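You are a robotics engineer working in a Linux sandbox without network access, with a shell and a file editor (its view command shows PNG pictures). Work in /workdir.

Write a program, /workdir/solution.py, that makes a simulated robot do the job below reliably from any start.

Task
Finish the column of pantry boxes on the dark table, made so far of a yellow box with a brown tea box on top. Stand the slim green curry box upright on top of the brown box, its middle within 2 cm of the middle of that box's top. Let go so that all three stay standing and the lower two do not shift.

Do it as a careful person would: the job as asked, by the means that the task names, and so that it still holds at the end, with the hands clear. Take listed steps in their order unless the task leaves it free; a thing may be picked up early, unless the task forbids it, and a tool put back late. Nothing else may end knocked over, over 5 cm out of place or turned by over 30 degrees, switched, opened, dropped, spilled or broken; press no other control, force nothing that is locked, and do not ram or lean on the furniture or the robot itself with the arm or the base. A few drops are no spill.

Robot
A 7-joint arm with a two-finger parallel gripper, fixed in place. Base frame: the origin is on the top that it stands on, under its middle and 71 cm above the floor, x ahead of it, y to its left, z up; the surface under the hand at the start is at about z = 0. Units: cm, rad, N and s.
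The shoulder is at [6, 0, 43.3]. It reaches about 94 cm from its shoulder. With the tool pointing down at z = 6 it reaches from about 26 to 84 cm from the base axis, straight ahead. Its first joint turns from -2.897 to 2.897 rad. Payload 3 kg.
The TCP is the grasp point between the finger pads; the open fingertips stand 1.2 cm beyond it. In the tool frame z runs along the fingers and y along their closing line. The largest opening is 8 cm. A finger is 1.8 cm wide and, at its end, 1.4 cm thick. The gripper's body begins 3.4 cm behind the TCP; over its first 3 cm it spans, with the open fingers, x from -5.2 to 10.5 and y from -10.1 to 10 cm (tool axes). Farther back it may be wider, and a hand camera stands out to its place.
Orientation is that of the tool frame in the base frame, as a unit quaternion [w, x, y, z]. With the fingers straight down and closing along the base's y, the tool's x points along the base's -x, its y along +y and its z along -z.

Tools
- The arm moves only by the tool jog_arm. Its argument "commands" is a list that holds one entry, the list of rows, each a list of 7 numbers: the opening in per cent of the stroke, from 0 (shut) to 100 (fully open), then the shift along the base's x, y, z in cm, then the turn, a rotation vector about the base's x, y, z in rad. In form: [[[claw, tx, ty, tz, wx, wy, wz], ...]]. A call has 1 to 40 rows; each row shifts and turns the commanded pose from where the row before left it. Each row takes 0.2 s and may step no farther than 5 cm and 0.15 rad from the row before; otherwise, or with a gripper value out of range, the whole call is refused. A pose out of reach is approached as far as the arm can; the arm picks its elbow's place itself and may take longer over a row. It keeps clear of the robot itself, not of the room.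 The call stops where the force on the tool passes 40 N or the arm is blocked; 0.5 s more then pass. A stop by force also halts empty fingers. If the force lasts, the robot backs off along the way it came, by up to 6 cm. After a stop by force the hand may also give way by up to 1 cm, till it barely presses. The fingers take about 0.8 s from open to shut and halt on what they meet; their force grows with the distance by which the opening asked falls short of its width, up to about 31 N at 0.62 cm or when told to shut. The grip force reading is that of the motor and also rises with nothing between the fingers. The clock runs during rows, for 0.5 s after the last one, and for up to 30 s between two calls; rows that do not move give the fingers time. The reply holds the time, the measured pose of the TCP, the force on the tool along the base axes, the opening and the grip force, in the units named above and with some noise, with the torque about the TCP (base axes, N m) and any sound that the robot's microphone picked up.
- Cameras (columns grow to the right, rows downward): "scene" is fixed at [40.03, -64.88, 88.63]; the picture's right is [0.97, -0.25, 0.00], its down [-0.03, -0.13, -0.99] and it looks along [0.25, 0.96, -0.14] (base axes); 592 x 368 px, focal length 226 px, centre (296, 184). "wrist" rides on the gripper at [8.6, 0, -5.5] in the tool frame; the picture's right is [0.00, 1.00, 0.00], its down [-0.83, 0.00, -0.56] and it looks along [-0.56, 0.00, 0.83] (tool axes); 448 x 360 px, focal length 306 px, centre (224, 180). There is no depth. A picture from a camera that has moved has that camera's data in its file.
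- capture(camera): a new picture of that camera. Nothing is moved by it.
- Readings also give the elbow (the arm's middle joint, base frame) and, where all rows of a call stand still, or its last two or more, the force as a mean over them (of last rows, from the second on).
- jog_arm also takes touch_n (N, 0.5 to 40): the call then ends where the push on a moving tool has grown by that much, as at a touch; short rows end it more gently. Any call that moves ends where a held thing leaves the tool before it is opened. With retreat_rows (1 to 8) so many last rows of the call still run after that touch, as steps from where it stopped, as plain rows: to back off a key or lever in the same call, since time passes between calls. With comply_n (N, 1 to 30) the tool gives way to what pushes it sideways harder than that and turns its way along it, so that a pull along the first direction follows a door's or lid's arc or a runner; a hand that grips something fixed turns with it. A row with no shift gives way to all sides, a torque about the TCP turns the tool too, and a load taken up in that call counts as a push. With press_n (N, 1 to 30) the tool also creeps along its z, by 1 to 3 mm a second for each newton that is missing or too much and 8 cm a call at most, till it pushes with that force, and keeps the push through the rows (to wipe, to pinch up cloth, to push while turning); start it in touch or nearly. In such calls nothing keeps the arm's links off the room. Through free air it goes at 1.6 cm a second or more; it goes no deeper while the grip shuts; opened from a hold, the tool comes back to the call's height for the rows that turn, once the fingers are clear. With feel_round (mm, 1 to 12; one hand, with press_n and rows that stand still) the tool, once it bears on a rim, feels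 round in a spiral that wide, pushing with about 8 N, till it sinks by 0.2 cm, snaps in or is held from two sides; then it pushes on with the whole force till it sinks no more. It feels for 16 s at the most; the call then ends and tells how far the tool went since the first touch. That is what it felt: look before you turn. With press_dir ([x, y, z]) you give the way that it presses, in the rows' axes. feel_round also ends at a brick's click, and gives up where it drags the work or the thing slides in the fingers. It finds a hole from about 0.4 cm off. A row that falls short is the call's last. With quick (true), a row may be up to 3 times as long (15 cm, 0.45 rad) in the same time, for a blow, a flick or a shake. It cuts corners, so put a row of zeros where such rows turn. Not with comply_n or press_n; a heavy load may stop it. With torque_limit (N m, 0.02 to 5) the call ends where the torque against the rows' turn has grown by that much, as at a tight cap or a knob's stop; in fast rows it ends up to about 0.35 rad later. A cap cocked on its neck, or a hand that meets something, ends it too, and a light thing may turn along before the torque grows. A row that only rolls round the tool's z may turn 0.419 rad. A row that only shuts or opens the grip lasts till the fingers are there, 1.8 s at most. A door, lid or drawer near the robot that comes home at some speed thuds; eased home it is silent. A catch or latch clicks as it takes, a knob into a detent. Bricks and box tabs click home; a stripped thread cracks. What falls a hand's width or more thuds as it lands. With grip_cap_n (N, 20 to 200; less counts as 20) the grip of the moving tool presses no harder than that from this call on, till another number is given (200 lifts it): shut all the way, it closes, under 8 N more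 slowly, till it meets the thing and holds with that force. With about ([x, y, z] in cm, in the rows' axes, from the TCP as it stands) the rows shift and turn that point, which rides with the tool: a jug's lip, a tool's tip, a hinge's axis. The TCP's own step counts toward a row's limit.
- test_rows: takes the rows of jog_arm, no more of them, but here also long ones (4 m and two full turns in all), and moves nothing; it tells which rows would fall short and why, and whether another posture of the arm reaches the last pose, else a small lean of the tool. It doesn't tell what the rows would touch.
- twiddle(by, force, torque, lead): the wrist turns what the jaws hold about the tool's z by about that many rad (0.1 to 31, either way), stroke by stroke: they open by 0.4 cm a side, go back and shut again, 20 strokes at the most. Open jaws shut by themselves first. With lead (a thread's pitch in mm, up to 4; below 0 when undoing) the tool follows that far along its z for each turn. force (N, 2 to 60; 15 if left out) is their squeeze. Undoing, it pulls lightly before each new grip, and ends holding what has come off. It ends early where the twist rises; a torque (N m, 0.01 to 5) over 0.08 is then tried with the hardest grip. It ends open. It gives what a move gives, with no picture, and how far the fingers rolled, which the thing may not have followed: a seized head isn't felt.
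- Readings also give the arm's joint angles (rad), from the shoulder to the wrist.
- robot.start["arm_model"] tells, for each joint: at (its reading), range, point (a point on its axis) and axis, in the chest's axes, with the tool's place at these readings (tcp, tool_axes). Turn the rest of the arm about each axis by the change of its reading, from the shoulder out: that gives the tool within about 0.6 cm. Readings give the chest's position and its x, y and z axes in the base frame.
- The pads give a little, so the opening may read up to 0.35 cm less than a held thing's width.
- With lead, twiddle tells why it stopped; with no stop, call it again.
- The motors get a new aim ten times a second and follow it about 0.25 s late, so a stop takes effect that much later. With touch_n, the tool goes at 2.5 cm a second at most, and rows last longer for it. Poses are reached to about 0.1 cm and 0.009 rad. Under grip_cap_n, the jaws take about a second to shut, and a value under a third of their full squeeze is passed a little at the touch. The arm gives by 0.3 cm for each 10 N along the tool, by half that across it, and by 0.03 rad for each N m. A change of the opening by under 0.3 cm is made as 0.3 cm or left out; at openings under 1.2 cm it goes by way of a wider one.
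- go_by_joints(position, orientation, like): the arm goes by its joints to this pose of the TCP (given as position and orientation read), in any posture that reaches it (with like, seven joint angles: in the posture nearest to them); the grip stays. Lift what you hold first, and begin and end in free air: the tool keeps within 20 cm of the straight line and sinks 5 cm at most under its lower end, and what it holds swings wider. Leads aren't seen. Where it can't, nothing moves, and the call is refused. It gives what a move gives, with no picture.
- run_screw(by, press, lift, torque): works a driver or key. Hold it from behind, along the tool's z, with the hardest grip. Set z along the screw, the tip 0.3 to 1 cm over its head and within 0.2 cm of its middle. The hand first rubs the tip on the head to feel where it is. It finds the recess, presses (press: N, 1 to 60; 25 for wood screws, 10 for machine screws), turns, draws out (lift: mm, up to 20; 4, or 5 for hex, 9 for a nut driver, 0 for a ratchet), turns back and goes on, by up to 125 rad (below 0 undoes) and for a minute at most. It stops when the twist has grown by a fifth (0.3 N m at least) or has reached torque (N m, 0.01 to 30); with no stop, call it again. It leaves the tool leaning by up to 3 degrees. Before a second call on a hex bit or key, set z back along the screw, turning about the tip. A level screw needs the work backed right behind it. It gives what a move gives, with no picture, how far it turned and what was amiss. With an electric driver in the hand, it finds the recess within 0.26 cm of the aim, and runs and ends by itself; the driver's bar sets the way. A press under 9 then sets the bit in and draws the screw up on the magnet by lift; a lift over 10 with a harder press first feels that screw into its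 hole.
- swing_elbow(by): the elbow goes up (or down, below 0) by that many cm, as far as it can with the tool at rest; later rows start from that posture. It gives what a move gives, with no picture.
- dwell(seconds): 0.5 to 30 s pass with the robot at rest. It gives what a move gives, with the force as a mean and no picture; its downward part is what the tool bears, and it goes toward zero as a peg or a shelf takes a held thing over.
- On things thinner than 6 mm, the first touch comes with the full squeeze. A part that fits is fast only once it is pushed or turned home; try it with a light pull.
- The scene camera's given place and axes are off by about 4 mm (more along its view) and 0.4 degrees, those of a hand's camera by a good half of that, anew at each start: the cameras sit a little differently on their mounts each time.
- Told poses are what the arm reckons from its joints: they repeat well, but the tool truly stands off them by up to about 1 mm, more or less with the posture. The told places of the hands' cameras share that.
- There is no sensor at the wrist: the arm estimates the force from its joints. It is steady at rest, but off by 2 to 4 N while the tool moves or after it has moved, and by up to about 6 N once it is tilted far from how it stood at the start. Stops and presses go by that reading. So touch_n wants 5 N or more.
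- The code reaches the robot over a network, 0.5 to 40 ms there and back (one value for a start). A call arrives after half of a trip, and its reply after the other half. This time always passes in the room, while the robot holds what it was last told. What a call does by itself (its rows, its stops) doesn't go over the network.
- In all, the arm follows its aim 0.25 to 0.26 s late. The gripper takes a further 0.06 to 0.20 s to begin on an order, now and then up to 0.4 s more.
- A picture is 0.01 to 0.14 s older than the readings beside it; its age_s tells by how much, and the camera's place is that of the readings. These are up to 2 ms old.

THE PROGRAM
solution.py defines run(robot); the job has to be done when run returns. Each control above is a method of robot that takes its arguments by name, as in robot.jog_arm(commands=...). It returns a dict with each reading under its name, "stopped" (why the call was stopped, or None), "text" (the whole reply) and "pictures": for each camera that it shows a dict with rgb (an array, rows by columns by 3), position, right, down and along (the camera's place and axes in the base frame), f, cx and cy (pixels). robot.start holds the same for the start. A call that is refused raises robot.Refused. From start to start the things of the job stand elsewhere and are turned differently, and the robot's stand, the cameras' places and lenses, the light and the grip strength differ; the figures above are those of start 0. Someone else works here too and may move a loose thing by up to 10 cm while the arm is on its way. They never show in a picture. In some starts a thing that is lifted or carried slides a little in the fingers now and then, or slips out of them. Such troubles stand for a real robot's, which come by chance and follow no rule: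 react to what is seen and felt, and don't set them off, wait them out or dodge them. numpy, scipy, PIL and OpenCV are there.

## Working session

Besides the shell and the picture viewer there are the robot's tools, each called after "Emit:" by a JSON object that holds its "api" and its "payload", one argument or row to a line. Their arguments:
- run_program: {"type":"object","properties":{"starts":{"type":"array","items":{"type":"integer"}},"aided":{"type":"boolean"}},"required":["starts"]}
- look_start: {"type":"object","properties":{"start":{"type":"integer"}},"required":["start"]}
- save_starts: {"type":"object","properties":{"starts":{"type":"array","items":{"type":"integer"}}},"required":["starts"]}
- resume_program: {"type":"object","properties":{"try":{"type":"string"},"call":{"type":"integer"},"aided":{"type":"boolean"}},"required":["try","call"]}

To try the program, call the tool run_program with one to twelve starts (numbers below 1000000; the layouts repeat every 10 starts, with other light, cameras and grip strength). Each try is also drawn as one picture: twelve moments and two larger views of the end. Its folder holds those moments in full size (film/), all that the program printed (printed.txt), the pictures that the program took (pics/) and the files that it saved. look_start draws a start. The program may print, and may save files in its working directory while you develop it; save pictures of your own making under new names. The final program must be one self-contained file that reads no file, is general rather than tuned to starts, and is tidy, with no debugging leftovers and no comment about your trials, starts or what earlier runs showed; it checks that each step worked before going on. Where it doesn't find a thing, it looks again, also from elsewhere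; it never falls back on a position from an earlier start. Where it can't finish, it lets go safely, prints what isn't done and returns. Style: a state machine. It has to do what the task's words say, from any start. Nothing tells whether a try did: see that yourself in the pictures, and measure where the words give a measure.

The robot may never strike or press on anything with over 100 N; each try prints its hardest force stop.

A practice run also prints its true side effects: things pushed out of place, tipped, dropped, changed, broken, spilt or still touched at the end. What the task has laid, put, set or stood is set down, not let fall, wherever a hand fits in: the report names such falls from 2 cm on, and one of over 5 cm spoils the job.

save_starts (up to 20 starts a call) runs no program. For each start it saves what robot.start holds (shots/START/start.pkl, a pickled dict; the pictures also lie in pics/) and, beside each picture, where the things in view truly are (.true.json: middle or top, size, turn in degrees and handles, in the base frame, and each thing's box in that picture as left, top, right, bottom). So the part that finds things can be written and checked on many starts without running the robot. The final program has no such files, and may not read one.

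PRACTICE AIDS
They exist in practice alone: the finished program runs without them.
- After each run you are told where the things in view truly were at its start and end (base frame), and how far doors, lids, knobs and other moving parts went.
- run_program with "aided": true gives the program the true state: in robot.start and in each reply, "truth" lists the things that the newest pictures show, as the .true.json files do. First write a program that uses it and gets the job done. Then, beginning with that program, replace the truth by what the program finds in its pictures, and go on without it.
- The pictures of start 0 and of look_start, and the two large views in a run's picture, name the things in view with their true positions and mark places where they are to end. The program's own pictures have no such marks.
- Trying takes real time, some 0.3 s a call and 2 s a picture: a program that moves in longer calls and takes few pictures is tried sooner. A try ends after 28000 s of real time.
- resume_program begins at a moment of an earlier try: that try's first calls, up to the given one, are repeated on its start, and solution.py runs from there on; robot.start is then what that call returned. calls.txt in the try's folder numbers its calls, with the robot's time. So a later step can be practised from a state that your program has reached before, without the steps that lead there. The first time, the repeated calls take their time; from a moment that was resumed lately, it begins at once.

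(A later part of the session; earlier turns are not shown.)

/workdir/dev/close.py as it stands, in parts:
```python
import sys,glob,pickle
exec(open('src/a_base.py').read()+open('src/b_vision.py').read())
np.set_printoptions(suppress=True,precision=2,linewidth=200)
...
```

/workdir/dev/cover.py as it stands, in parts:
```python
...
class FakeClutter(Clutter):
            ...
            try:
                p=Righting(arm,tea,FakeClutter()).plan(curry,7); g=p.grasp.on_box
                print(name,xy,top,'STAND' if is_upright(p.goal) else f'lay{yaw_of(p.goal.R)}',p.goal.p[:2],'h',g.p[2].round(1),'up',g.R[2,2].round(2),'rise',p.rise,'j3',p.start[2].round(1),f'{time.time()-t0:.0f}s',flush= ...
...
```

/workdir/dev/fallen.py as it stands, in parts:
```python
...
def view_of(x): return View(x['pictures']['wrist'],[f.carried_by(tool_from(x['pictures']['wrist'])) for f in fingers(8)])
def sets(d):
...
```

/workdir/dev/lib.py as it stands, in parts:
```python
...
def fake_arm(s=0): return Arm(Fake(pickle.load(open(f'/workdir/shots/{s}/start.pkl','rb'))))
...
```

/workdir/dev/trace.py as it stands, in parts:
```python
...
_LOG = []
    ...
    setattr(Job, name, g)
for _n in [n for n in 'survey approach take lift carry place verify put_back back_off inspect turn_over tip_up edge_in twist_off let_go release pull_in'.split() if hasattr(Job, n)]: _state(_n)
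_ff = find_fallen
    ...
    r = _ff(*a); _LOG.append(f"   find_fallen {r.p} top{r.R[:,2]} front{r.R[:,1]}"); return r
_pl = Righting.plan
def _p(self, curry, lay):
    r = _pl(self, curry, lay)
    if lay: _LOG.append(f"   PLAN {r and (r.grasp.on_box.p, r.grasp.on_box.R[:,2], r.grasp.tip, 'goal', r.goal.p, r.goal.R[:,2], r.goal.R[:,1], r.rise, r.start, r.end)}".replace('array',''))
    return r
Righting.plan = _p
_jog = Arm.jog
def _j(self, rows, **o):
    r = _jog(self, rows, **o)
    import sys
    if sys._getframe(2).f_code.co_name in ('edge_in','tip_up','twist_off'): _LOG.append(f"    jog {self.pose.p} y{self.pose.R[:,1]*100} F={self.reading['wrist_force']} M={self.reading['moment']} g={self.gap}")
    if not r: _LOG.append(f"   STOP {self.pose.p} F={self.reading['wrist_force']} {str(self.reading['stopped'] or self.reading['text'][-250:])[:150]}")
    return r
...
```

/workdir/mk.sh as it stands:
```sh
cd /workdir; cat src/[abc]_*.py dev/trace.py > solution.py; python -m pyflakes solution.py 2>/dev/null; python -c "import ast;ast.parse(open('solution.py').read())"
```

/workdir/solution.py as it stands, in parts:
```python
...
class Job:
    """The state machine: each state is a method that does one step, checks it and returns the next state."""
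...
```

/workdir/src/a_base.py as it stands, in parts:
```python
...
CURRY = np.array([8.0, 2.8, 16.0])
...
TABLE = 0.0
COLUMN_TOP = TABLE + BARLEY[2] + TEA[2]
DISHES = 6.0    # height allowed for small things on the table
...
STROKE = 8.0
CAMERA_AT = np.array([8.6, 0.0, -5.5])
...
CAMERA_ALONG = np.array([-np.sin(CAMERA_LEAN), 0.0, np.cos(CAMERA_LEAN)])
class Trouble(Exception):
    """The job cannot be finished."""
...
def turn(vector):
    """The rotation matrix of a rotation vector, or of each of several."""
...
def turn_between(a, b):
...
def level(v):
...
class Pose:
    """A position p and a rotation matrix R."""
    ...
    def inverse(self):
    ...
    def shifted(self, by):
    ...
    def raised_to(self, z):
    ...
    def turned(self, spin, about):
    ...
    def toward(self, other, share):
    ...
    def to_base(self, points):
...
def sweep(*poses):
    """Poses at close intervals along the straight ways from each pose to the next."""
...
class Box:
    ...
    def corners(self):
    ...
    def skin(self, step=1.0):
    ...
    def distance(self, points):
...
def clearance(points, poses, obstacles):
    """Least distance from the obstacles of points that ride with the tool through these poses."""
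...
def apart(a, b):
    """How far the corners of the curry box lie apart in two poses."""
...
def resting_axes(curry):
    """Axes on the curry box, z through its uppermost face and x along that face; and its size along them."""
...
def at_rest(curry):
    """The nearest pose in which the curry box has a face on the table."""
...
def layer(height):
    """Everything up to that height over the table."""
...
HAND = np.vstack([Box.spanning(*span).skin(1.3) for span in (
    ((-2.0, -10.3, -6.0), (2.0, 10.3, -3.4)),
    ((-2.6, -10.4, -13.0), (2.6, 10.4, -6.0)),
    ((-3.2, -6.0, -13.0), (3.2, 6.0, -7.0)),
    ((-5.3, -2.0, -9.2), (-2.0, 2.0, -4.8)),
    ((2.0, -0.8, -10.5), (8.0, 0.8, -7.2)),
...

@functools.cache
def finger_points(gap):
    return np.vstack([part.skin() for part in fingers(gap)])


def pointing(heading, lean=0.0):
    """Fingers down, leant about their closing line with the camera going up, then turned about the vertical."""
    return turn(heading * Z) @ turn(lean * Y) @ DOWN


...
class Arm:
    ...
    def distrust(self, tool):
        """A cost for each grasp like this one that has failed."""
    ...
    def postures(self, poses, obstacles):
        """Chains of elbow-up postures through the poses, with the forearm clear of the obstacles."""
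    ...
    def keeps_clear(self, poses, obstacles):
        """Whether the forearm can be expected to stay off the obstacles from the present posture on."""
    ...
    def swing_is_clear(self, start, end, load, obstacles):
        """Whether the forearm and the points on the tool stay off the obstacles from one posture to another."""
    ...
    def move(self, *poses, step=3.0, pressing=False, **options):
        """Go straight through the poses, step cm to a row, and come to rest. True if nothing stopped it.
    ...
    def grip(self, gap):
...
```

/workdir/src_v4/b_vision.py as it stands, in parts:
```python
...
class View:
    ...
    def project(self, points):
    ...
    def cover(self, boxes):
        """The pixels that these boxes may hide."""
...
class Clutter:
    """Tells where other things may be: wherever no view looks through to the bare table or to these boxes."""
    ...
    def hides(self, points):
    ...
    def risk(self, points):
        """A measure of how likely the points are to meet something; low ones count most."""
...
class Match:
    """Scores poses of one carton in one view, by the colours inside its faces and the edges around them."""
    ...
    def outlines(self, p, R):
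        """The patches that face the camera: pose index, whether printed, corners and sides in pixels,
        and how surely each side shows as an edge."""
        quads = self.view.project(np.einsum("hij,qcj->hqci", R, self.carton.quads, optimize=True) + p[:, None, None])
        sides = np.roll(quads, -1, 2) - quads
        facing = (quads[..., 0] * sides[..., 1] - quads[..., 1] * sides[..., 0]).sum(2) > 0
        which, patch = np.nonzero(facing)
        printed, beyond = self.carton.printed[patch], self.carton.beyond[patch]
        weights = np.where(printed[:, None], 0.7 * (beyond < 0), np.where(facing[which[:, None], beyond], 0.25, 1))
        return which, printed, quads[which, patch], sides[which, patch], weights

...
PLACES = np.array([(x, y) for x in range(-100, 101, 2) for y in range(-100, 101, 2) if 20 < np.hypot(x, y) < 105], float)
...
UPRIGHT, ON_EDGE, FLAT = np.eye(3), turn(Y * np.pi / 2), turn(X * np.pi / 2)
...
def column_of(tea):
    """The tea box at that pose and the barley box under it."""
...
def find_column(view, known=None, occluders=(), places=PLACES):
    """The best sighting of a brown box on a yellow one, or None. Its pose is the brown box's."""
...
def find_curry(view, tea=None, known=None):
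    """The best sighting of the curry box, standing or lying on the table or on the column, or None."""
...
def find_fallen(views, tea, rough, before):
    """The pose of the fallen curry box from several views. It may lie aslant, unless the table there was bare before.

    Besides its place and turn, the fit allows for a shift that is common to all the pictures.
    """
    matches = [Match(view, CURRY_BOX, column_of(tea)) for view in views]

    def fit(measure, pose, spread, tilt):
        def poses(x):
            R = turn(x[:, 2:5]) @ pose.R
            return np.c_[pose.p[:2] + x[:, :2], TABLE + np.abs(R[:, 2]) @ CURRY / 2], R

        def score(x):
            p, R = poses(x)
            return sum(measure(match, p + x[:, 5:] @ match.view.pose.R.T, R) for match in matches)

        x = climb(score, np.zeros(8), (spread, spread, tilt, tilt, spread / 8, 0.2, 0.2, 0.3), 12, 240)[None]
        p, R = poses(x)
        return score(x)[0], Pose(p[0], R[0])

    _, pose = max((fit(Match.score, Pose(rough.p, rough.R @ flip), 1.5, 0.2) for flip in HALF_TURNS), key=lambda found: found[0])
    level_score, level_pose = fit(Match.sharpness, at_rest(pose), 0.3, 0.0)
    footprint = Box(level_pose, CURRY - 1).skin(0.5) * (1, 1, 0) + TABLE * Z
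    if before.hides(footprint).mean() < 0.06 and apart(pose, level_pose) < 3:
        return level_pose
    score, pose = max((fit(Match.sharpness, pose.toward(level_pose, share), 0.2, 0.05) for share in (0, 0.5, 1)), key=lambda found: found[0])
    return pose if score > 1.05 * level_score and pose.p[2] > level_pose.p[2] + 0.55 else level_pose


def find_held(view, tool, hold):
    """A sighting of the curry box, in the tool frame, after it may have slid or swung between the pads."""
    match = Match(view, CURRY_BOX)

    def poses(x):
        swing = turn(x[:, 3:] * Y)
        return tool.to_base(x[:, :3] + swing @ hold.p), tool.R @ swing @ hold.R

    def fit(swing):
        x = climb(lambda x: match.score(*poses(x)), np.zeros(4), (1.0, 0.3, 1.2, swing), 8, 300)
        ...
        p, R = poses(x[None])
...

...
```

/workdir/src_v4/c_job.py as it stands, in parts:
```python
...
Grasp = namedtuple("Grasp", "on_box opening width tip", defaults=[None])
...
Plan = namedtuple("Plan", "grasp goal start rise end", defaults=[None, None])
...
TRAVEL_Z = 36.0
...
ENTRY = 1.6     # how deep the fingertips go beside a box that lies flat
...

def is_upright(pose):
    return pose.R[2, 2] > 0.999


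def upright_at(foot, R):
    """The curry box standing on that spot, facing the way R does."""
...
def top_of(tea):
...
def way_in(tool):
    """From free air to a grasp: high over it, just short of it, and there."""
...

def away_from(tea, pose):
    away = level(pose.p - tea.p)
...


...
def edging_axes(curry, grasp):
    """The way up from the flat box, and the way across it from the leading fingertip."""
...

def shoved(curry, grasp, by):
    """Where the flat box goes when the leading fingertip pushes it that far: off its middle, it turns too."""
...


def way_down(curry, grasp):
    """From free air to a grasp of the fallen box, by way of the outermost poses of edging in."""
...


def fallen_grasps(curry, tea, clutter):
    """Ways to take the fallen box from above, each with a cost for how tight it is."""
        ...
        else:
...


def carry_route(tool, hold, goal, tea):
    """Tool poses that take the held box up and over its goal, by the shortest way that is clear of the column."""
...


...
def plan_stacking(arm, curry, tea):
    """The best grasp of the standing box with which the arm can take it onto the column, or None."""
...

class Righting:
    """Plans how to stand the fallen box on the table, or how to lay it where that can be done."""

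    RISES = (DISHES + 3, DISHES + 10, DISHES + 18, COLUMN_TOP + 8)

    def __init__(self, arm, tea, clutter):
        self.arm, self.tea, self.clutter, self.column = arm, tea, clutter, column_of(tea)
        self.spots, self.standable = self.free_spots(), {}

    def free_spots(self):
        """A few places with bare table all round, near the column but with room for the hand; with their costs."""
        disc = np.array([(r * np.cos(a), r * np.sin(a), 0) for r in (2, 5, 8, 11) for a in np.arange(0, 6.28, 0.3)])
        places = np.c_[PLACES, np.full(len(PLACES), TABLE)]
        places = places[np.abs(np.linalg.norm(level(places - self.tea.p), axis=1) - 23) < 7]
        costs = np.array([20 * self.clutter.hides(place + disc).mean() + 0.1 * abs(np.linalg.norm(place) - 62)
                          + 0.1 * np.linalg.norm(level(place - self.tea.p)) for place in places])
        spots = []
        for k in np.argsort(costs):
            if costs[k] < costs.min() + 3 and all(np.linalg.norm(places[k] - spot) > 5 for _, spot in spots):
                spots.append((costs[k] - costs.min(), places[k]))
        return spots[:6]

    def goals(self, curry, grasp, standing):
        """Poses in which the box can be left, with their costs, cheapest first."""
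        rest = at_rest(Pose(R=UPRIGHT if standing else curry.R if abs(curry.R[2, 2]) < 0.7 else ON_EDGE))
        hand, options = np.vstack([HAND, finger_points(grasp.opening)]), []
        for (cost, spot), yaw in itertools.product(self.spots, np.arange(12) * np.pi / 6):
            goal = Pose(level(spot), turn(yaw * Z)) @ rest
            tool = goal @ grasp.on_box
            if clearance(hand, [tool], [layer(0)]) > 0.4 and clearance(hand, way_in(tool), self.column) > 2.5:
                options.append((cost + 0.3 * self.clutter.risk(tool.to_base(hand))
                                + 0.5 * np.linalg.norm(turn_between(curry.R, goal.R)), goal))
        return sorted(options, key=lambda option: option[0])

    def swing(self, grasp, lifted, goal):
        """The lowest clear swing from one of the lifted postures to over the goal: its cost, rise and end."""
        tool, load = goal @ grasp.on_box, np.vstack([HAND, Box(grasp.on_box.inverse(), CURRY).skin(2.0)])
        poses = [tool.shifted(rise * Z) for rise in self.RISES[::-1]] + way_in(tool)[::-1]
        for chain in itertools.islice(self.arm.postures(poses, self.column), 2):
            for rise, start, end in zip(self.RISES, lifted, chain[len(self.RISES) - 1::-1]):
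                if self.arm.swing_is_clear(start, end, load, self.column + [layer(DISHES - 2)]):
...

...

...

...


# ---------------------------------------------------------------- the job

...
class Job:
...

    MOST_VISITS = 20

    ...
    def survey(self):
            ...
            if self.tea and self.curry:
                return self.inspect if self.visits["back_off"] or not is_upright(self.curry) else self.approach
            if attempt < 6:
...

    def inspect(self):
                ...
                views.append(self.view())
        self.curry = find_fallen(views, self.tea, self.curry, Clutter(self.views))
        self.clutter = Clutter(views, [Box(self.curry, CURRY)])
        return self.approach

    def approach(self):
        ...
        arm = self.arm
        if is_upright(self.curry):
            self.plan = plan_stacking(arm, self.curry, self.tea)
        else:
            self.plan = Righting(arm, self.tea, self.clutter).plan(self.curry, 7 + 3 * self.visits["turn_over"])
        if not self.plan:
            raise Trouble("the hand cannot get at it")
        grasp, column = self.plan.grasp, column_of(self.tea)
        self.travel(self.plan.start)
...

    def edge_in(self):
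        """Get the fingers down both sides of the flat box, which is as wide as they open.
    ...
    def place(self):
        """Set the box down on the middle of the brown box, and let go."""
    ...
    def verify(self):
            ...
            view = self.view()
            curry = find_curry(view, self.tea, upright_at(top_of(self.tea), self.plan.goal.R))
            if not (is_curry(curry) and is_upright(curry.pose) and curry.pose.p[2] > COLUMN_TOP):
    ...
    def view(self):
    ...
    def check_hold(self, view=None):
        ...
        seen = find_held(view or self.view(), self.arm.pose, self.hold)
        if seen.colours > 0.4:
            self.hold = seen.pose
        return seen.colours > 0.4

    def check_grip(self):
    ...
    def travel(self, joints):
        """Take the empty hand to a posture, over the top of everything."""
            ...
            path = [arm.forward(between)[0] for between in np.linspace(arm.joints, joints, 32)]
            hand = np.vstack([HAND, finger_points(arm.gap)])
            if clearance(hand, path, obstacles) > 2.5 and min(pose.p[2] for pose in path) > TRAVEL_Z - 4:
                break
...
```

```bash
cd /workdir && python - <<'EOF'
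p='src/c_job.py'; s=open(p).read()
def swap(a,b,new):
    global s
    i=s.index(a); j=s.index(b,i); s=s[:i]+new+s[j:]
def rep(a,b):
    global s
    assert s.count(a)==1,(a,s.count(a)); s=s.replace(a,b)

swap('def shoved(','def way_down(','''def pushed(curry, point, shift):
    """Where the lying box goes when this point of it is moved over the table: off its middle, it turns too."""
    lever = level(point - curry.p)
    spin = np.cross(lever, shift)[2] / (lever @ lever + (CURRY[0] ** 2 + CURRY[2] ** 2) / 4.5)
    return curry.turned(spin * Z, point).shifted(shift)


def shoved(curry, grasp, by):
    """Where the flat box goes when the leading fingertip pushes it that far."""
    return pushed(curry, (curry @ grasp.on_box).to_base(grasp.tip), by * edging_axes(curry, grasp)[1])


''')
swap('def fallen_grasps(','def carry_route(','''def fallen_grasps(curry):
    """Ways to take the fallen box from above, with the box in front of the camera."""
    axes, (length, width, height) = resting_axes(curry)
    for heading, lean, along in itertools.product((0, np.pi), np.radians([-45, -30, -15, 0, 15, 30, 45, 60, 75]),
                                                  np.array([-1, -0.5, 0, 0.5, 1]) * (length / 2 - 1.2)):
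        R = turn(Z * heading) @ pointing(0, lean)
        if width < STROKE - 1:
            grasps = [Grasp(axes @ Pose((along, 0, height / 2 - depth), R), opening, width)
                      for depth in (2.8, 1.8) for opening in (8.0, 5.5)]
        else:
            corner = np.array([-0.9 * np.sign(lean), 0, 1.2])
            on_box = axes @ Pose((along, 0, height / 2 - ENTRY) - R @ corner, R)
            grasps = [Grasp(on_box, STROKE, width, corner + side * STROKE / 2 * Y) for side in (-1, 1) if lean]
        for grasp in grasps:
            held = Box(grasp.on_box.inverse(), CURRY)
            if ((held.corners() - CAMERA_AT) @ CAMERA_ALONG).min() > 2 and held.distance(HAND).min() > 0.55:
                yield grasp


def can_stand(grasp):
    """Whether a box so held can be stood up. Pads that span its whole width only come off near its top."""
    height, pointing_up = grasp.on_box.p[2], grasp.on_box.R[2, 2]
    return (pointing_up < 0.1 and height > 0) if grasp.tip is None else (pointing_up < 0 and height > 5)


''')
swap('class Righting:','# ---------------------------------------------------------------- the job','''class Righting:
    """Plans how to stand the fallen box on the table, or how to get it to where that can be done."""

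    RISES = (DISHES + 3, DISHES + 10, DISHES + 18, COLUMN_TOP + 8)

    def __init__(self, arm, curry, tea, clutter):
        self.arm, self.curry, self.tea, self.clutter, self.column = arm, curry, tea, clutter, column_of(tea)
        self.spots, self.standing_costs = self.free_spots(), {}

    def free_spots(self):
        """A few places with bare table all round, near the column but with room for the hand; with their costs."""
        disc = np.array([(r * np.cos(a), r * np.sin(a), 0) for r in (2, 5, 8, 11) for a in np.arange(0, 6.28, 0.3)])
        places = np.c_[PLACES, np.full(len(PLACES), TABLE)]
        places = places[np.abs(np.linalg.norm(level(places - self.tea.p), axis=1) - 23) < 7]
        costs = np.array([20 * self.clutter.hides(place + disc).mean() + 0.1 * abs(np.linalg.norm(place) - 62)
                          + 0.1 * np.linalg.norm(level(place - self.tea.p)) for place in places])
        spots = []
        for k in np.argsort(costs):
            if costs[k] < costs.min() + 3 and all(np.linalg.norm(places[k] - spot) > 5 for _, spot in spots):
                spots.append((costs[k] - costs.min(), places[k]))
        return spots[:7]

    def tightness(self, curry, grasp):
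        """A cost for how little room there is for the grasp; infinite if there is none."""
        way, hand = way_down(curry, grasp), hand_points(grasp.opening)
        if clearance(hand, way[2:], [layer(0)]) < 0.4 or clearance(hand, way, self.column) < 0.7:
            return np.inf
        room, (axes, size) = clearance(hand, sweep(*way), self.column), resting_axes(curry)
        cost = (2.5 * max(0, 2.0 - room) + 0.3 * max(self.clutter.risk(pose.to_base(hand)) for pose in way[2:])
                + np.arccos(np.clip(-way[1].R[2, 2], -1, 1)) - 0.2 * grasp.opening
                + 0.5 * (axes.inverse() @ grasp.on_box).p[2] - 0.25 * size[2])
        if grasp.tip is not None:
            before, after = (self.room_for(pose) for pose in (curry, shoved(curry, grasp, 1.8)))
            tip = (curry @ grasp.on_box).to_base(grasp.tip)
            cost += 15 * (after < min(0, before)) + max(0, tip[2] - TABLE - size[2] + ENTRY)
        return cost if room > 0.7 else np.inf

    def room_for(self, curry):
        return clearance(Box(curry, CURRY).skin(), [Pose()], self.column)

    def lifting(self, curry, grasp):
        """Postures in which the grasp is approached and the box is lifted by each of the rises, or None."""
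        lifted = [(curry @ grasp.on_box).shifted(rise * Z) for rise in self.RISES]
        chain = next(self.arm.postures(way_down(curry, grasp) + lifted, self.column), None)
        return chain and chain[:1] + chain[-len(lifted):]

    def goals(self, curry, grasp, standing):
        """Poses in which the box can be left, with their costs, cheapest first."""
        rest = at_rest(Pose(R=UPRIGHT if standing else curry.R if abs(curry.R[2, 2]) < 0.7 else ON_EDGE))
        hand, options = hand_points(grasp.opening), []
        for (cost, spot), yaw in itertools.product(self.spots, np.arange(12) * np.pi / 6):
            goal = Pose(level(spot), turn(yaw * Z)) @ rest
            tool = goal @ grasp.on_box
            if clearance(hand, [tool], [layer(0)]) > 0.4 and clearance(hand, way_in(tool), self.column) > 2.5:
                options.append((cost + 0.3 * self.clutter.risk(tool.to_base(hand))
                                + 0.5 * np.linalg.norm(turn_between(curry.R, goal.R)), goal))
        return sorted(options, key=by_cost)

    def swing(self, grasp, lifted, goal):
        """The lowest clear swing from one of the lifted postures to over the goal: its cost, rise and end."""
        tool, load = goal @ grasp.on_box, np.vstack([HAND, Box(grasp.on_box.inverse(), CURRY).skin(2.0)])
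        poses = [tool.shifted(rise * Z) for rise in self.RISES[::-1]] + way_in(tool)[::-1]
        for chain in itertools.islice(self.arm.postures(poses, self.column), 2):
            for rise, start, end in zip(self.RISES, lifted, chain[len(self.RISES) - 1::-1]):
                if self.arm.swing_is_clear(start, end, load, self.column + [layer(DISHES - 2)]):
                    yield 0.12 * rise + 0.4 * np.abs(end - start).max(), rise, end
                    break

    def carrying_plans(self, curry, grasp, standing, bound):
        """Ever cheaper plans under the bound that lift the box and stand or lay it elsewhere, with their costs."""
        chain = self.lifting(curry, grasp)
        for goal_cost, goal in self.goals(curry, grasp, standing) if chain else []:
            if goal_cost + 2.5 > bound:
                break
            if not standing:
                goal_cost += self.standing_cost(goal)
            for swing_cost, rise, end in self.swing(grasp, chain[1:], goal) if goal_cost + 2 < bound else []:
                if goal_cost + swing_cost < bound:
                    bound = goal_cost + swing_cost
                    yield bound, Plan(grasp, goal, chain[0], rise, end)

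    def standing_cost(self, curry):
        """How hard it would be to stand the box from this pose. The fewer grasps serve, the less leeway there is."""
        key = tuple(np.round(np.r_[curry.p, curry.R[:, 2]], 1))
        if key not in self.standing_costs:
            options = [(self.tightness(curry, grasp), grasp) for grasp in fallen_grasps(curry) if can_stand(grasp)]
            options = sorted((option for option in options if option[0] < 12 and self.lifting(curry, option[1])), key=by_cost)
            self.standing_costs[key] = next((0.5 * (cost + rest) + 16 / len(options) - 4 for cost, grasp in options[:3]
                                             for rest, _ in self.carrying_plans(curry, grasp, True, np.inf)), np.inf)
        return self.standing_costs[key]

    def plan(self, lay_cost):
        """The cheapest plan that lifts the box, or None."""
        options = []
        for grasp in fallen_grasps(self.curry):
            cost = self.tightness(self.curry, grasp) + self.arm.distrust(self.curry @ grasp.on_box)
            if can_stand(grasp):
                options.append((cost + 3 * (1 + grasp.on_box.R[2, 2]), grasp, True))
            if abs(self.curry.R[2, 2]) < 0.7 or self.curry.R[2, 2] < 0:
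                options.append((cost + lay_cost + 0.2 * abs(grasp.on_box.p[2]), grasp, False))
        bound, best = 40.0, None
        for grasp_cost, grasp, standing in sorted(options, key=by_cost):
            if grasp_cost + 2.5 > bound:
                break
            for cost, plan in self.carrying_plans(self.curry, grasp, standing, bound - grasp_cost):
                bound, best = grasp_cost + cost, plan
        return best

    def strokes(self):
        """Ways to draw the box toward the free spots by a point on its top, each with a cost."""
        axes, (length, _, height) = resting_axes(self.curry)
        for along, azimuth, reach in itertools.product((-1, 0, 1), np.arange(12) * np.pi / 6, (6, 11)):
            point = (self.curry @ axes).to_base(np.array([along * (length / 2 - 1.8), 0, height / 2]))
            shift, way = reach * turn(azimuth * Z) @ X, [self.curry]
            for k in range(4):
                way.append(pushed(way[-1], point + k * shift / 4, shift / 4))
            if min(self.room_for(pose) for pose in way[1:]) > min(1.5, self.room_for(self.curry)):
                swept = np.vstack([Box(pose, CURRY + 2).skin() for pose in way[1:]]) * (1, 1, 0) + TABLE * Z
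                yield (40 * self.clutter.hides(swept).mean() + 0.5 * max(0, 8 - self.room_for(way[-1]))
                       + min(cost + 0.4 * np.linalg.norm(level(way[-1].p - spot)) for cost, spot in self.spots)), point, shift

    def drag(self):
        """The tool pose on the box's top, the shift and the first posture of the best stroke in reach, or None."""
        hand, box = hand_points(0.0), [Box(self.curry, CURRY)]
        for _, point, shift in sorted(self.strokes(), key=by_cost)[:30]:
            for lean, heading in itertools.product(np.radians([15, 35, 55]), np.arange(12) * np.pi / 6):
                R = pointing(heading, lean)
                tool = Pose(point - R @ (-0.9, 0, 1.2), R)
                way = way_down_on(tool) + [tool.shifted(shift), tool.shifted(shift).raised_to(TRAVEL_Z)]
                if (self.arm.distrust(tool) or clearance(HAND, [tool], box + [layer(0)]) < 1
                        or clearance(hand, sweep(*way), self.column) < 1.2
                        or max(self.clutter.risk(pose.to_base(hand)) for pose in way) > 25):
                    continue
                for chain in self.arm.postures(way, self.column):
                    return tool, shift, chain[0]
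        return None


''')
rep('''def away_from(''','''def way_down_on(tool):
    """From free air straight down to a touch."""
    return [tool.shifted(8 * Z).raised_to(TRAVEL_Z), tool.shifted(2.5 * Z), tool]


def away_from(''')
rep('''def is_upright(pose):''','''def by_cost(option):
    return option[0]


def is_upright(pose):''')
rep('''        if is_upright(self.curry):
            self.plan = plan_stacking(arm, self.curry, self.tea)
        else:
            self.plan = Righting(arm, self.tea, self.clutter).plan(self.curry, 7 + 3 * self.visits["turn_over"])
        if not self.plan:
            raise Trouble("the hand cannot get at it")
''','''        if is_upright(self.curry):
            self.plan = plan_stacking(arm, self.curry, self.tea)
        else:
            self.plan = Righting(arm, self.curry, self.tea, self.clutter).plan(7 + self.visits["turn_over"])
        if not self.plan:
            return self.drag if self.clutter else self.survey
''')
rep('''    def edge_in(self):''','''    def drag(self):
        """Where the fingers cannot get round the box, press their tips on it and draw it to a freer place."""
        arm = self.arm
        stroke = self.curry.p[2] < COLUMN_TOP and Righting(arm, self.curry, self.tea, self.clutter).drag()
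        if not stroke:
            raise Trouble("the hand cannot get at it")
        tool, shift, start = stroke
        high, near, _ = way_down_on(tool)
        arm.failed.append(tool)
        self.travel(start)
        arm.grip(0)
        if (arm.keeps_clear([high, tool, tool.shifted(shift)], column_of(self.tea)) and arm.move(high, near, step=1.5, touch_n=15)
                and not arm.move(tool.shifted(-1.5 * Z), step=0.15, touch_n=6)):
            arm.move(arm.pose.shifted(shift), step=0.3, press_n=7, press_dir=[0, 0, -1])
        arm.move(arm.pose.shifted(2 * Z), step=0.5)
        arm.move(arm.pose.raised_to(TRAVEL_Z))
        arm.grip(STROKE)
        return self.survey

    def edge_in(self):''')
rep('''self.inspect if self.visits["back_off"] or not is_upright(self.curry) else self.approach''','''self.approach if self.visits["survey"] == 1 and is_upright(self.curry) else self.inspect''')
rep('''        self.curry = find_fallen(views, self.tea, self.curry, Clutter(self.views))
        self.clutter = Clutter(views, [Box(self.curry, CURRY)])
        return self.approach
''','''        if self.curry.p[2] < COLUMN_TOP:
            self.curry = find_fallen(views, self.tea, self.curry, Clutter(self.views))
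        self.clutter = Clutter(views, [Box(self.curry, CURRY)])
        return self.verify if self.curry.p[2] > COLUMN_TOP and is_upright(self.curry) else self.approach
''')
rep('''find_curry(view, self.tea, upright_at(top_of(self.tea), self.plan.goal.R))''','''find_curry(view, self.tea, upright_at(top_of(self.tea), self.curry.R))''')
rep('''        if seen.colours > 0.4:
            self.hold = seen.pose
        return seen.colours > 0.4
''','''        found = seen.colours > 0.4 and seen.in_view > 0.05
        if found:
            self.hold = seen.pose
        return found
''')
rep('''            hand = np.vstack([HAND, finger_points(arm.gap)])
            if clearance(hand, path''','''            if clearance(hand_points(arm.gap), path''')
rep('MOST_VISITS = 20','MOST_VISITS = 40')
open(p,'w').write(s)

p='src/a_base.py'; s=open(p).read()
rep('''def pointing(''','''@functools.cache
def hand_points(gap):
    return np.vstack([HAND, finger_points(gap)])


def pointing(''')
open(p,'w').write(s)

p='src/b_vision.py'; s=open(p).read()
rep('''        quads = self.view.project(np.einsum("hij,qcj->hqci", R, self.carton.quads, optimize=True) + p[:, None, None])
        sides = np.roll(quads, -1, 2) - quads
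        facing = (quads[..., 0] * sides[..., 1] - quads[..., 1] * sides[..., 0]).sum(2) > 0
''','''        points = np.einsum("hij,qcj->hqci", R, self.carton.quads, optimize=True) + p[:, None, None]
        quads, ahead = self.view.project(points), ((points - self.view.pose.p) @ self.view.pose.R[:, 2]).min(2) > 0.5
        sides = np.roll(quads, -1, 2) - quads
        facing = ahead & ((quads[..., 0] * sides[..., 1] - quads[..., 1] * sides[..., 0]).sum(2) > 0)
''')
swap('''    footprint = Box(level_pose''','''def find_held''','''    footprint = Box(level_pose, CURRY - 1).skin(0.5) * (1, 1, 0) + TABLE * Z
    by_column = clearance(Box(pose, CURRY).skin(), [Pose()], column_of(tea)) < 1
    if not by_column and before.hides(footprint).mean() < 0.06 and apart(pose, level_pose) < 3:
        return level_pose
    score, pose = max((fit(Match.sharpness, pose.toward(level_pose, share), 0.2, 0.05) for share in (0, 0.5, 1)),
                      key=lambda found: found[0])
    return pose if score > 1.05 * level_score and apart(pose, at_rest(pose)) > 1.1 else level_pose


''')
rep("It may lie aslant, unless the table there was bare before.","It may rest aslant, if something is there to prop it.")
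open(p,'w').write(s)

p='dev/trace.py'; s=open(p).read()
swap('_pl = Righting.plan','_jog = Arm.jog','''_pl = Righting.plan
def _p(self, lay):
    r = _pl(self, lay)
    _LOG.append(f"   PLAN {r and (r.grasp.on_box.p, r.grasp.on_box.R[:,2], r.grasp.tip, 'goal', r.goal.p, r.goal.R[:,2], r.goal.R[:,1], r.rise, r.start, r.end)}".replace('array',''))
    return r
Righting.plan = _p
_dr = Righting.drag
def _d(self):
    r = _dr(self); _LOG.append(f"   DRAG {r and (r[0].p, r[0].R[:,2], r[1], r[2])}".replace('array','')); return r
Righting.drag = _d
''')
rep("release pull_in'","release drag'")
rep("('edge_in','tip_up','twist_off')","('edge_in','drag','twist_off')")
open(p,'w').write(s)
p='dev/cover.py'; s=open(p).read()
rep("Righting(arm,tea,FakeClutter()).plan(curry,7)","Righting(arm,curry,tea,FakeClutter()).plan(7)")
open(p,'w').write(s)
EOF
sh mk.sh
cat > dev/replan.py <<'EOF'
import sys
args=sys.argv[1:]; sys.argv=['x']
exec(open('/workdir/dev/fallen.py').read().split("if __name__")[0])
def yaw_of(R): return round(np.degrees(np.arctan2(R[1,2],R[0,2])))
for a in args:
    d,k=(a.split(':')+['0'])[:2]; d='runs/'+d
    P=list(sets(d))[int(k)]
    T=[t_ for t_ in P[-1]['truth'] if t_['name'].startswith('curry')][0]
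    V=[view_of(x) for x in P]; tea=find_column(V[0]).pose; rough=find_curry(V[0],tea).pose
    A=pickle.load(open(d+'/pics.pkl','rb')); n=[i for i,x in enumerate(A) if x.get('clock')==P[-1].get('clock')][-1]
    before=Clutter([view_of(x) for x in A[:n+1] if 'wrist' in x['pictures']])
    curry=find_fallen(V,tea,rough,before)
    print(a,T['centre'],T['tilt'],'err',curry.p-T['centre'],'top',curry.R[:,2],'front',curry.R[:,1],flush=True)
    t=time.time(); arm=fake_arm(8)
    if is_upright(curry): print('   upright',bool(plan_stacking(arm,curry,tea))); continue
    r=Righting(arm,curry,tea,Clutter(V,[Box(curry,CURRY)])); p=r.plan(7)
    if p: print('   ','STAND' if is_upright(p.goal) else f'lay{yaw_of(p.goal.R)}',p.goal.p,'grasp',p.grasp.on_box.p,p.grasp.on_box.R[:,2],'cam',p.grasp.on_box.R[2,0].round(1),'rise',p.rise,p.start,p.end,f'{time.time()-t:.0f}s',flush=True)
    else:
        q=r.drag(); print('    NONE; drag',q and (q[0].p,q[0].R[:,2],q[1],q[2]),f'{time.time()-t:.0f}s',flush=True)
EOF
(python dev/replan.py 068_start218 066_start36 066_start124 066_start122 067_start220:5 > /tmp/o1 2>&1 &
python dev/replan.py 063_start116 064_start122 064_start124 064_start126 045_start211 046_start221 044_start221 > /tmp/o2 2>&1; wait); cat /tmp/o1 /tmp/o2
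```

```text
068_start218 [29.9, 66.5, 1.4] 90 err [ 0.06 -0.06  0.  ] top [0.01 1.   0.  ] front [ 0.  0. -1.]
    lay180 [28.  72.   1.4] grasp [ 0.   -1.19 -0.56] [ 0.    0.97 -0.26] cam -1.0 rise 9.0 [ 1.25  0.82  0.    0.98 -0.08  1.59 -0.3 ] [ 1.33  1.06 -0.03  1.25 -0.32  0.78 -1.6 ] 17s
066_start36 [23.9, 57.0, 8.0] 20 err [-0.22  0.14  0.02] top [ 0.   -0.34  0.94] front [0.01 0.94 0.34]
    STAND [24. 66.  8.] grasp [-2.8  0.   5.2] [ 0.87 -0.   -0.5 ] cam 0.9 rise 24.0 [ 1.69  0.15 -0.03  2.23 -1.28  1.15 -0.44] [ 1.63  0.5  -0.07  1.69 -1.1   1.26 -1.03] 3s
066_start124 [21.4, 56.3, 7.9] 23 err [-0.03 -0.    0.04] top [ 0.07 -0.38  0.92] front [-0.14  0.91  0.39]
    STAND [26. 66.  8.] grasp [-2.8  0.   5.2] [ 0.71 -0.   -0.71] cam 0.7 rise 24.0 [ 1.51 -0.06  0.    2.45 -1.35  0.7  -0.54] [ 1.53  0.45 -0.05  1.69 -0.88  1.11 -1.2 ] 3s
066_start122 [29.0, 86.8, 1.4] 90 err [ 0.67 -0.96  0.  ] top [-0.05  1.   -0.  ] front [-0. -0. -1.]
    lay3 [24.  68.   1.4] grasp [ 0.   -1.29 -6.62] [0.   0.87 0.5 ] cam -0.9 rise 16.0 [ 1.72  0.77 -0.64  1.41  0.93  0.73 -0.9 ] [ 1.61  0.74 -0.13  1.67 -0.64  0.78  1.93] 22s
067_start220:5 [23.4, 69.6, 1.4] 90 err [ 0.06 -0.18  0.  ] top [ 0.  1. -0.] front [-0. -0. -1.]
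    lay180 [22.  66.   1.4] grasp [ 0.   -1.19  0.56] [0.   0.97 0.26] cam -1.0 rise 9.0 [ 1.94  0.55 -0.74  1.71  0.6   0.82 -0.61] [ 1.8   1.03 -0.64  1.51  0.98  1.04 -2.39] 6s
063_start116 [20.5, 68.9, 1.4] 90 err [0.12 0.01 0.  ] top [0. 1. 0.] front [-0.  0. -1.]
    lay180 [28.  66.   1.4] grasp [ 0.   -1.19  0.56] [0.   0.97 0.26] cam -1.0 rise 9.0 [ 2.    0.52 -0.75  1.77  0.57  0.79 -0.56] [ 1.68  1.09 -0.65  1.4   0.96  1.09 -2.43] 9s
064_start122 [10.1, 64.9, 4.6] 86 err [-0.07 -0.05  0.04] top [-1.   -0.01  0.08] front [-0.01  1.    0.  ]
    STAND [28. 66.  8.] grasp [2.2 0.  6.8] [-0.87 -0.   -0.5 ] cam 0.9 rise 9.0 [ 1.9   0.42 -0.17  1.7  -0.41  1.14  1.93] [ 1.55  0.73 -0.08  1.66 -1.2   1.11 -0.86] 5s
064_start124 [28.2, 77.0, 1.4] 90 err [ 0.08 -0.05  0.  ] top [0.47 0.88 0.  ] front [ 0.  0. -1.]
    lay-178 [24.  70.   1.4] grasp [ 0.   -1.19  0.56] [0.   0.97 0.26] cam -1.0 rise 9.0 [ 1.3   0.72 -0.    1.26 -0.07  0.9   0.26] [ 1.25  1.03  0.04  1.29  0.27  0.93 -2.07] 23s
064_start126 [20.1, 51.7, 1.4] 90 err [-0.14 -0.03  0.  ] top [-0.3  -0.95  0.  ] front [0. 0. 1.]
    lay163 [20.  34.   1.4] grasp [ 0.    1.29 -6.62] [ 0.   -0.87  0.5 ] cam -0.9 rise 35.0 [ 1.29  0.69  0.01  1.19  0.01  1.78 -3.11] [ 0.79 -0.31  0.01  2.55  0.5   1.2  -2.29] 19s
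045_start211 [9.1, 65.0, 2.0] 86 err [0.04 0.07 0.61] top [-0.99  0.14  0.09] front [-0.07  0.14 -0.99]
    STAND [18. 68.  8.] grasp [ 0.   -1.29  6.62] [ 0.    0.87 -0.5 ] cam -0.9 rise 16.0 [ 1.8   0.42 -0.04  1.7  -0.49  1.11 -0.96] [ 1.09  0.89  0.08  1.19  0.86  1.63 -2.21] 24s
046_start221 [9.8, 69.7, 2.7] 83 err [ 0.04  0.06 -0.06] top [-0.89  0.45  0.13] front [-0.09  0.11 -0.99]
    lay-177 [24.  70.   1.4] grasp [ 0.   -1.19 -3.96] [ 0.    0.97 -0.26] cam -1.0 rise 9.0 [ 1.51  0.47 -0.    1.6  -0.17  1.07 -1.08] [ 1.33  0.99 -0.04  1.39 -0.34  0.7  -1.63] 7s
044_start221 [15.5, 58.7, 4.0] 90 err [0.05 0.1  0.  ] top [-1.    0.08  0.  ] front [ 0.08  1.   -0.  ]
    lay146 [22. 64.  4.] grasp [1.2 0.  0. ] [-1.  0.  0.] cam -1.0 rise 24.0 [ 1.4   0.21  0.01  1.98 -0.    0.95 -1.65] [ 1.98  0.63 -0.76  1.74  0.51  0.98 -1.52] 7s
```

```bash
cd /workdir && cat > dev/cap.py <<'EOF'


_approach0, _survey0 = Job.approach, Job.survey
def _capped_approach(self):
    if self.visits["back_off"] and is_upright(self.curry):
        print("DEV: upright again"); return None
    return _approach0(self)
def _capped_survey(self):
    if self.arm.reading["clock"] > 420:
        print("DEV: time cap"); return None
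    return _survey0(self)
_capped_approach.__name__, _capped_survey.__name__ = "approach", "survey"
Job.approach, Job.survey = _capped_approach, _capped_survey
EOF
sed -i 's/    Job.MOST_VISITS = 9\n//; /Job.MOST_VISITS = 9/d' dev/trace.py
cat src/[abc]_*.py dev/trace.py dev/drop.py dev/cap.py > solution.py; python -m pyflakes solution.py
```

```text
python3.13: No module named pyflakes
```

Emit:
{"api": "run_program", "payload": {
  "starts": [122,124,36,129,130,131,132,133],
  "aided": true
}}

```text
start 122: the program ran to its end; ended at 85 s after 63 calls; force stops 0; side effects: curry tipped; curry on the floor; curry was dropped, not set down; picture: runs/069_start122/film.png
truly, at the start (base frame, cm): curry roux box middle [26.1, 74.9, 8.0], turned 180.0 degrees; roasted tea box middle [30.0, 50.0, 21.0], turned 180.0 degrees
truly, at the end (base frame, cm): curry roux box middle [76.3, 93.9, -69.6], turned 94.0 degrees; roasted tea box middle [30.0, 50.0, 21.0], turned 180.0 degrees; casserole lid middle [37.0, -12.0, 9.8], turned 180.0 degrees
truly, parts that move: dumpling press leaf turns from 0 (shut) to 180 (open) degrees: -0 at the start, -0 to -0 on the way, -0 at the end; hot water unlock key slides from 0 (shut) to 2 (open) mm: -0 at the start, -0 to -0 on the way, -0 at the end; hot water key slides from 0 (shut) to 2 (open) mm: -0 at the start, -0 to -0 on the way, -0 at the end; hot water pot lid turns from 0 (shut) to 85 (open) degrees: -0 at the start, -0 to -0 on the way, -0 at the end
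The curry box slipped out of the fingers.
Not done: the curry box is not standing on the column, because the curry box cannot be found.

start 124: the program ran to its end; ended at 260 s after 159 calls; force stops 0; side effects: none; picture: runs/069_start124/film.png
truly, at the start (base frame, cm): curry roux box middle [19.5, 64.5, 8.0], turned 180.0 degrees; roasted tea box middle [30.0, 50.0, 21.0], turned 180.0 degrees
truly, at the end (base frame, cm): curry roux box middle [27.9, 65.9, 8.0], turned 150.0 degrees; roasted tea box middle [30.0, 50.0, 21.0], turned 180.0 degrees; barley tea box middle [30.0, 50.0, 7.5], turned 180.0 degrees
truly, parts that move: hot water key slides from 0 (shut) to 2 (open) mm: -0 at the start, -0 to -0 on the way, -0 at the end; dumpling press leaf turns from 0 (shut) to 180 (open) degrees: -0 at the start, -0 to -0 on the way, -0 at the end; rice cooker start key slides from 0 (shut) to 2 (open) mm: -0 at the start, -0 to -0 on the way, -0 at the end
The curry box slipped out of the fingers.
The curry box slipped out of the fingers.
The curry box is not where it was seen before.
DEV: upright again

start 36: the program ran to its end; ended at 523 s after 291 calls; force stops 0; side effects: curry tipped; picture: runs/069_start36/film.png
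truly, at the start (base frame, cm): curry roux box middle [18.8, 60.9, 8.0], turned 180.0 degrees; roasted tea box middle [30.0, 50.0, 21.0], turned 180.0 degrees
truly, at the end (base frame, cm): curry roux box middle [20.5, 65.8, 1.4], turned 97.0 degrees; roasted tea box middle [30.0, 50.0, 21.0], turned 180.0 degrees; barley tea box middle [30.0, 50.0, 7.5], turned 180.0 degrees; folded dumpling skin middle [7.5, 65.0, 0.4], turned 90.0 degrees; dumpling press middle [6.5, 77.1, 0.9], turned 90.0 degrees; rice ball mould middle [1.8, 53.0, 2.0], turned 90.0 degrees; dumpling press leaf middle [1.1, 77.1, 1.1], turned to -0.0 degrees (shut 0.0, open 180.0); hot water unlock key middle [-16.2, 70.8, 24.3], slid to -0.0 (shut 0.0, open 0.2)
truly, parts that move: rice cooker start key slides from 0 (shut) to 2 (open) mm: -0 at the start, -0 to -0 on the way, -0 at the end; dumpling press leaf turns from 0 (shut) to 180 (open) degrees: -0 at the start, -0 to 1.4 on the way, -0 at the end; hot water pot lid turns from 0 (shut) to 85 (open) degrees: -0 at the start, -0 to -0 on the way, -0 at the end; hot water unlock key slides from 0 (shut) to 2 (open) mm: -0 at the start, -0 to -0 on the way, -0 at the end
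The curry box has slid in the fingers.
The curry box slipped out of the fingers.
The curry box slipped out of the fingers.
The curry box slipped out of the fingers.
DEV: time cap

start 129: the program ran to its end; ended at 95 s after 64 calls; force stops 0; side effects: curry tipped; curry on the floor; curry was dropped, not set down; picture: runs/069_start129/film.png
truly, at the start (base frame, cm): curry roux box middle [31.1, 68.0, 8.0], turned 180.0 degrees; roasted tea box middle [30.0, 50.0, 21.0], turned 180.0 degrees
truly, at the end (base frame, cm): roasted tea box middle [30.0, 49.7, 21.0], turned 175.0 degrees; casserole lid middle [37.0, -12.0, 9.8], turned 180.0 degrees
truly, parts that move: dumpling press leaf turns from 0 (shut) to 180 (open) degrees: -0 at the start, -0 to -0 on the way, -0 at the end; hot water unlock key slides from 0 (shut) to 2 (open) mm: -0 at the start, -0 to -0 on the way, -0 at the end; hot water key slides from 0 (shut) to 2 (open) mm: -0 at the start, -0 to -0 on the way, -0 at the end
The curry box slipped out of the fingers.
Not done: the curry box is not standing on the column, because the curry box cannot be found.

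start 130: the program ran to its end; ended at 474 s after 257 calls; force stops 0; side effects: curry tipped; picture: runs/069_start130/film.png
truly, at the start (base frame, cm): curry roux box middle [12.0, 65.2, 8.0], turned 180.0 degrees; roasted tea box middle [25.0, 50.0, 21.0], turned 180.0 degrees; rice cooker start key middle [-18.6, 45.2, 16.8], slid to -0.0 (shut 0.0, open 0.2); rice cooker cancel key middle [-18.6, 34.8, 16.8], slid to -0.0 (shut 0.0, open 0.2)
truly, at the end (base frame, cm): curry roux box middle [11.4, 69.3, 2.4], turned -90.0 degrees; roasted tea box middle [25.0, 50.0, 21.0], turned 180.0 degrees; barley tea box middle [25.0, 50.0, 7.5], turned 180.0 degrees; folded dumpling skin middle [2.5, 65.0, 0.4], turned 90.0 degrees; dumpling press middle [1.6, 77.1, 0.9], turned 90.0 degrees; dumpling press leaf middle [-3.8, 77.1, 1.1], turned to -0.0 degrees (shut 0.0, open 180.0)
truly, parts that move: rice cooker start key slides from 0 (shut) to 2 (open) mm: -0 at the start, -0 to -0 on the way, -0 at the end; rice cooker cancel key slides from 0 (shut) to 2 (open) mm: -0 at the start, -0 to -0 on the way, -0 at the end; dumpling press leaf turns from 0 (shut) to 180 (open) degrees: -0 at the start, -0 to -0 on the way, -0 at the end; hot water unlock key slides from 0 (shut) to 2 (open) mm: -0 at the start, -0 to -0 on the way, -0 at the end; hot water key slides from 0 (shut) to 2 (open) mm: -0 at the start, -0 to -0 on the way, -0 at the end
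The curry box slipped out of the fingers.
The curry box slipped out of the fingers.
DEV: time cap

start 131: the program ran to its end; ended at 427 s after 236 calls; force stops 0; side effects: curry was dropped, not set down; picture: runs/069_start131/film.png
truly, at the start (base frame, cm): curry roux box middle [21.9, 56.7, 8.0], turned 180.0 degrees; roasted tea box middle [30.0, 50.0, 21.0], turned 180.0 degrees
truly, at the end (base frame, cm): curry roux box middle [27.1, 66.0, 8.0], turned 90.0 degrees; roasted tea box middle [30.0, 50.0, 21.0], turned 180.0 degrees; barley tea box middle [30.0, 50.0, 7.5], turned 180.0 degrees; folded dumpling skin middle [7.5, 65.0, 0.4], turned 90.0 degrees; dumpling press middle [6.8, 77.0, 0.9], turned 90.0 degrees; rice ball mould middle [1.8, 53.0, 2.0], turned 90.0 degrees
truly, parts that move: dumpling press leaf turns from 0 (shut) to 180 (open) degrees: -0 at the start, -0 to -0 on the way, -0 at the end; rice cooker start key slides from 0 (shut) to 2 (open) mm: -0 at the start, -0 to -0 on the way, -0 at the end
The curry box has slid in the fingers.
The curry box has slid in the fingers.
The curry box has slid in the fingers.
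The curry box slipped out of the fingers.
DEV: time cap

start 132: the program ran to its end; ended at 210 s after 131 calls; force stops 0; side effects: none; picture: runs/069_start132/film.png
truly, at the start (base frame, cm): curry roux box middle [26.1, 74.9, 8.0], turned 180.0 degrees; roasted tea box middle [30.0, 50.0, 21.0], turned 180.0 degrees
truly, at the end (base frame, cm): curry roux box middle [22.3, 64.3, 8.0], turned -150.0 degrees; roasted tea box middle [30.0, 50.0, 21.0], turned 180.0 degrees; barley tea box middle [30.0, 50.0, 7.5], turned 180.0 degrees
truly, parts that move: dumpling press leaf turns from 0 (shut) to 180 (open) degrees: -0 at the start, -0 to -0 on the way, -0 at the end; hot water key slides from 0 (shut) to 2 (open) mm: -0 at the start, -0 to -0 on the way, -0 at the end; rice cooker start key slides from 0 (shut) to 2 (open) mm: -0 at the start, -0 to -0 on the way, -0 at the end; hot water unlock key slides from 0 (shut) to 2 (open) mm: -0 at the start, -0 to -0 on the way, -0 at the end; hot water pot lid turns from 0 (shut) to 85 (open) degrees: -0 at the start, -0 to -0 on the way, -0 at the end; rice cooker cancel key slides from 0 (shut) to 2 (open) mm: -0 at the start, -0 to -0 on the way, -0 at the end; rice cooker lid turns from 0 (shut) to 88 (open) degrees: -0 at the start, -0 to -0 on the way, -0 at the end
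The curry box slipped out of the fingers.
The curry box is not where it was seen before.
DEV: upright again

start 133: the program ran to its end; ended at 90 s after 62 calls; force stops 0; side effects: curry was dropped, not set down; picture: runs/069_start133/film.png
truly, at the start (base frame, cm): curry roux box middle [22.7, 62.3, 8.0], turned 180.0 degrees; roasted tea box middle [30.0, 50.0, 21.0], turned 180.0 degrees; rice cooker start key middle [-13.6, 45.2, 16.8], slid to -0.0 (shut 0.0, open 0.2); rice cooker cancel key middle [-13.6, 34.8, 16.8], slid to -0.0 (shut 0.0, open 0.2)
truly, at the end (base frame, cm): curry roux box middle [26.7, 61.0, 8.0], turned -179.0 degrees; roasted tea box middle [30.0, 50.0, 21.0], turned 180.0 degrees; barley tea box middle [30.0, 50.0, 7.5], turned 180.0 degrees
truly, parts that move: rice cooker start key slides from 0 (shut) to 2 (open) mm: -0 at the start, -0 to -0 on the way, -0 at the end; rice cooker cancel key slides from 0 (shut) to 2 (open) mm: -0 at the start, -0 to -0 on the way, -0 at the end; hot water unlock key slides from 0 (shut) to 2 (open) mm: -0 at the start, -0 to -0 on the way, -0 at the end; hot water key slides from 0 (shut) to 2 (open) mm: -0 at the start, -0 to -0 on the way, -0 at the end; dumpling press leaf turns from 0 (shut) to 180 (open) degrees: -0 at the start, -0 to -0 on the way, -0 at the end
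The curry box has slid in the fingers.
The curry box slipped out of the fingers.
DEV: upright again
```

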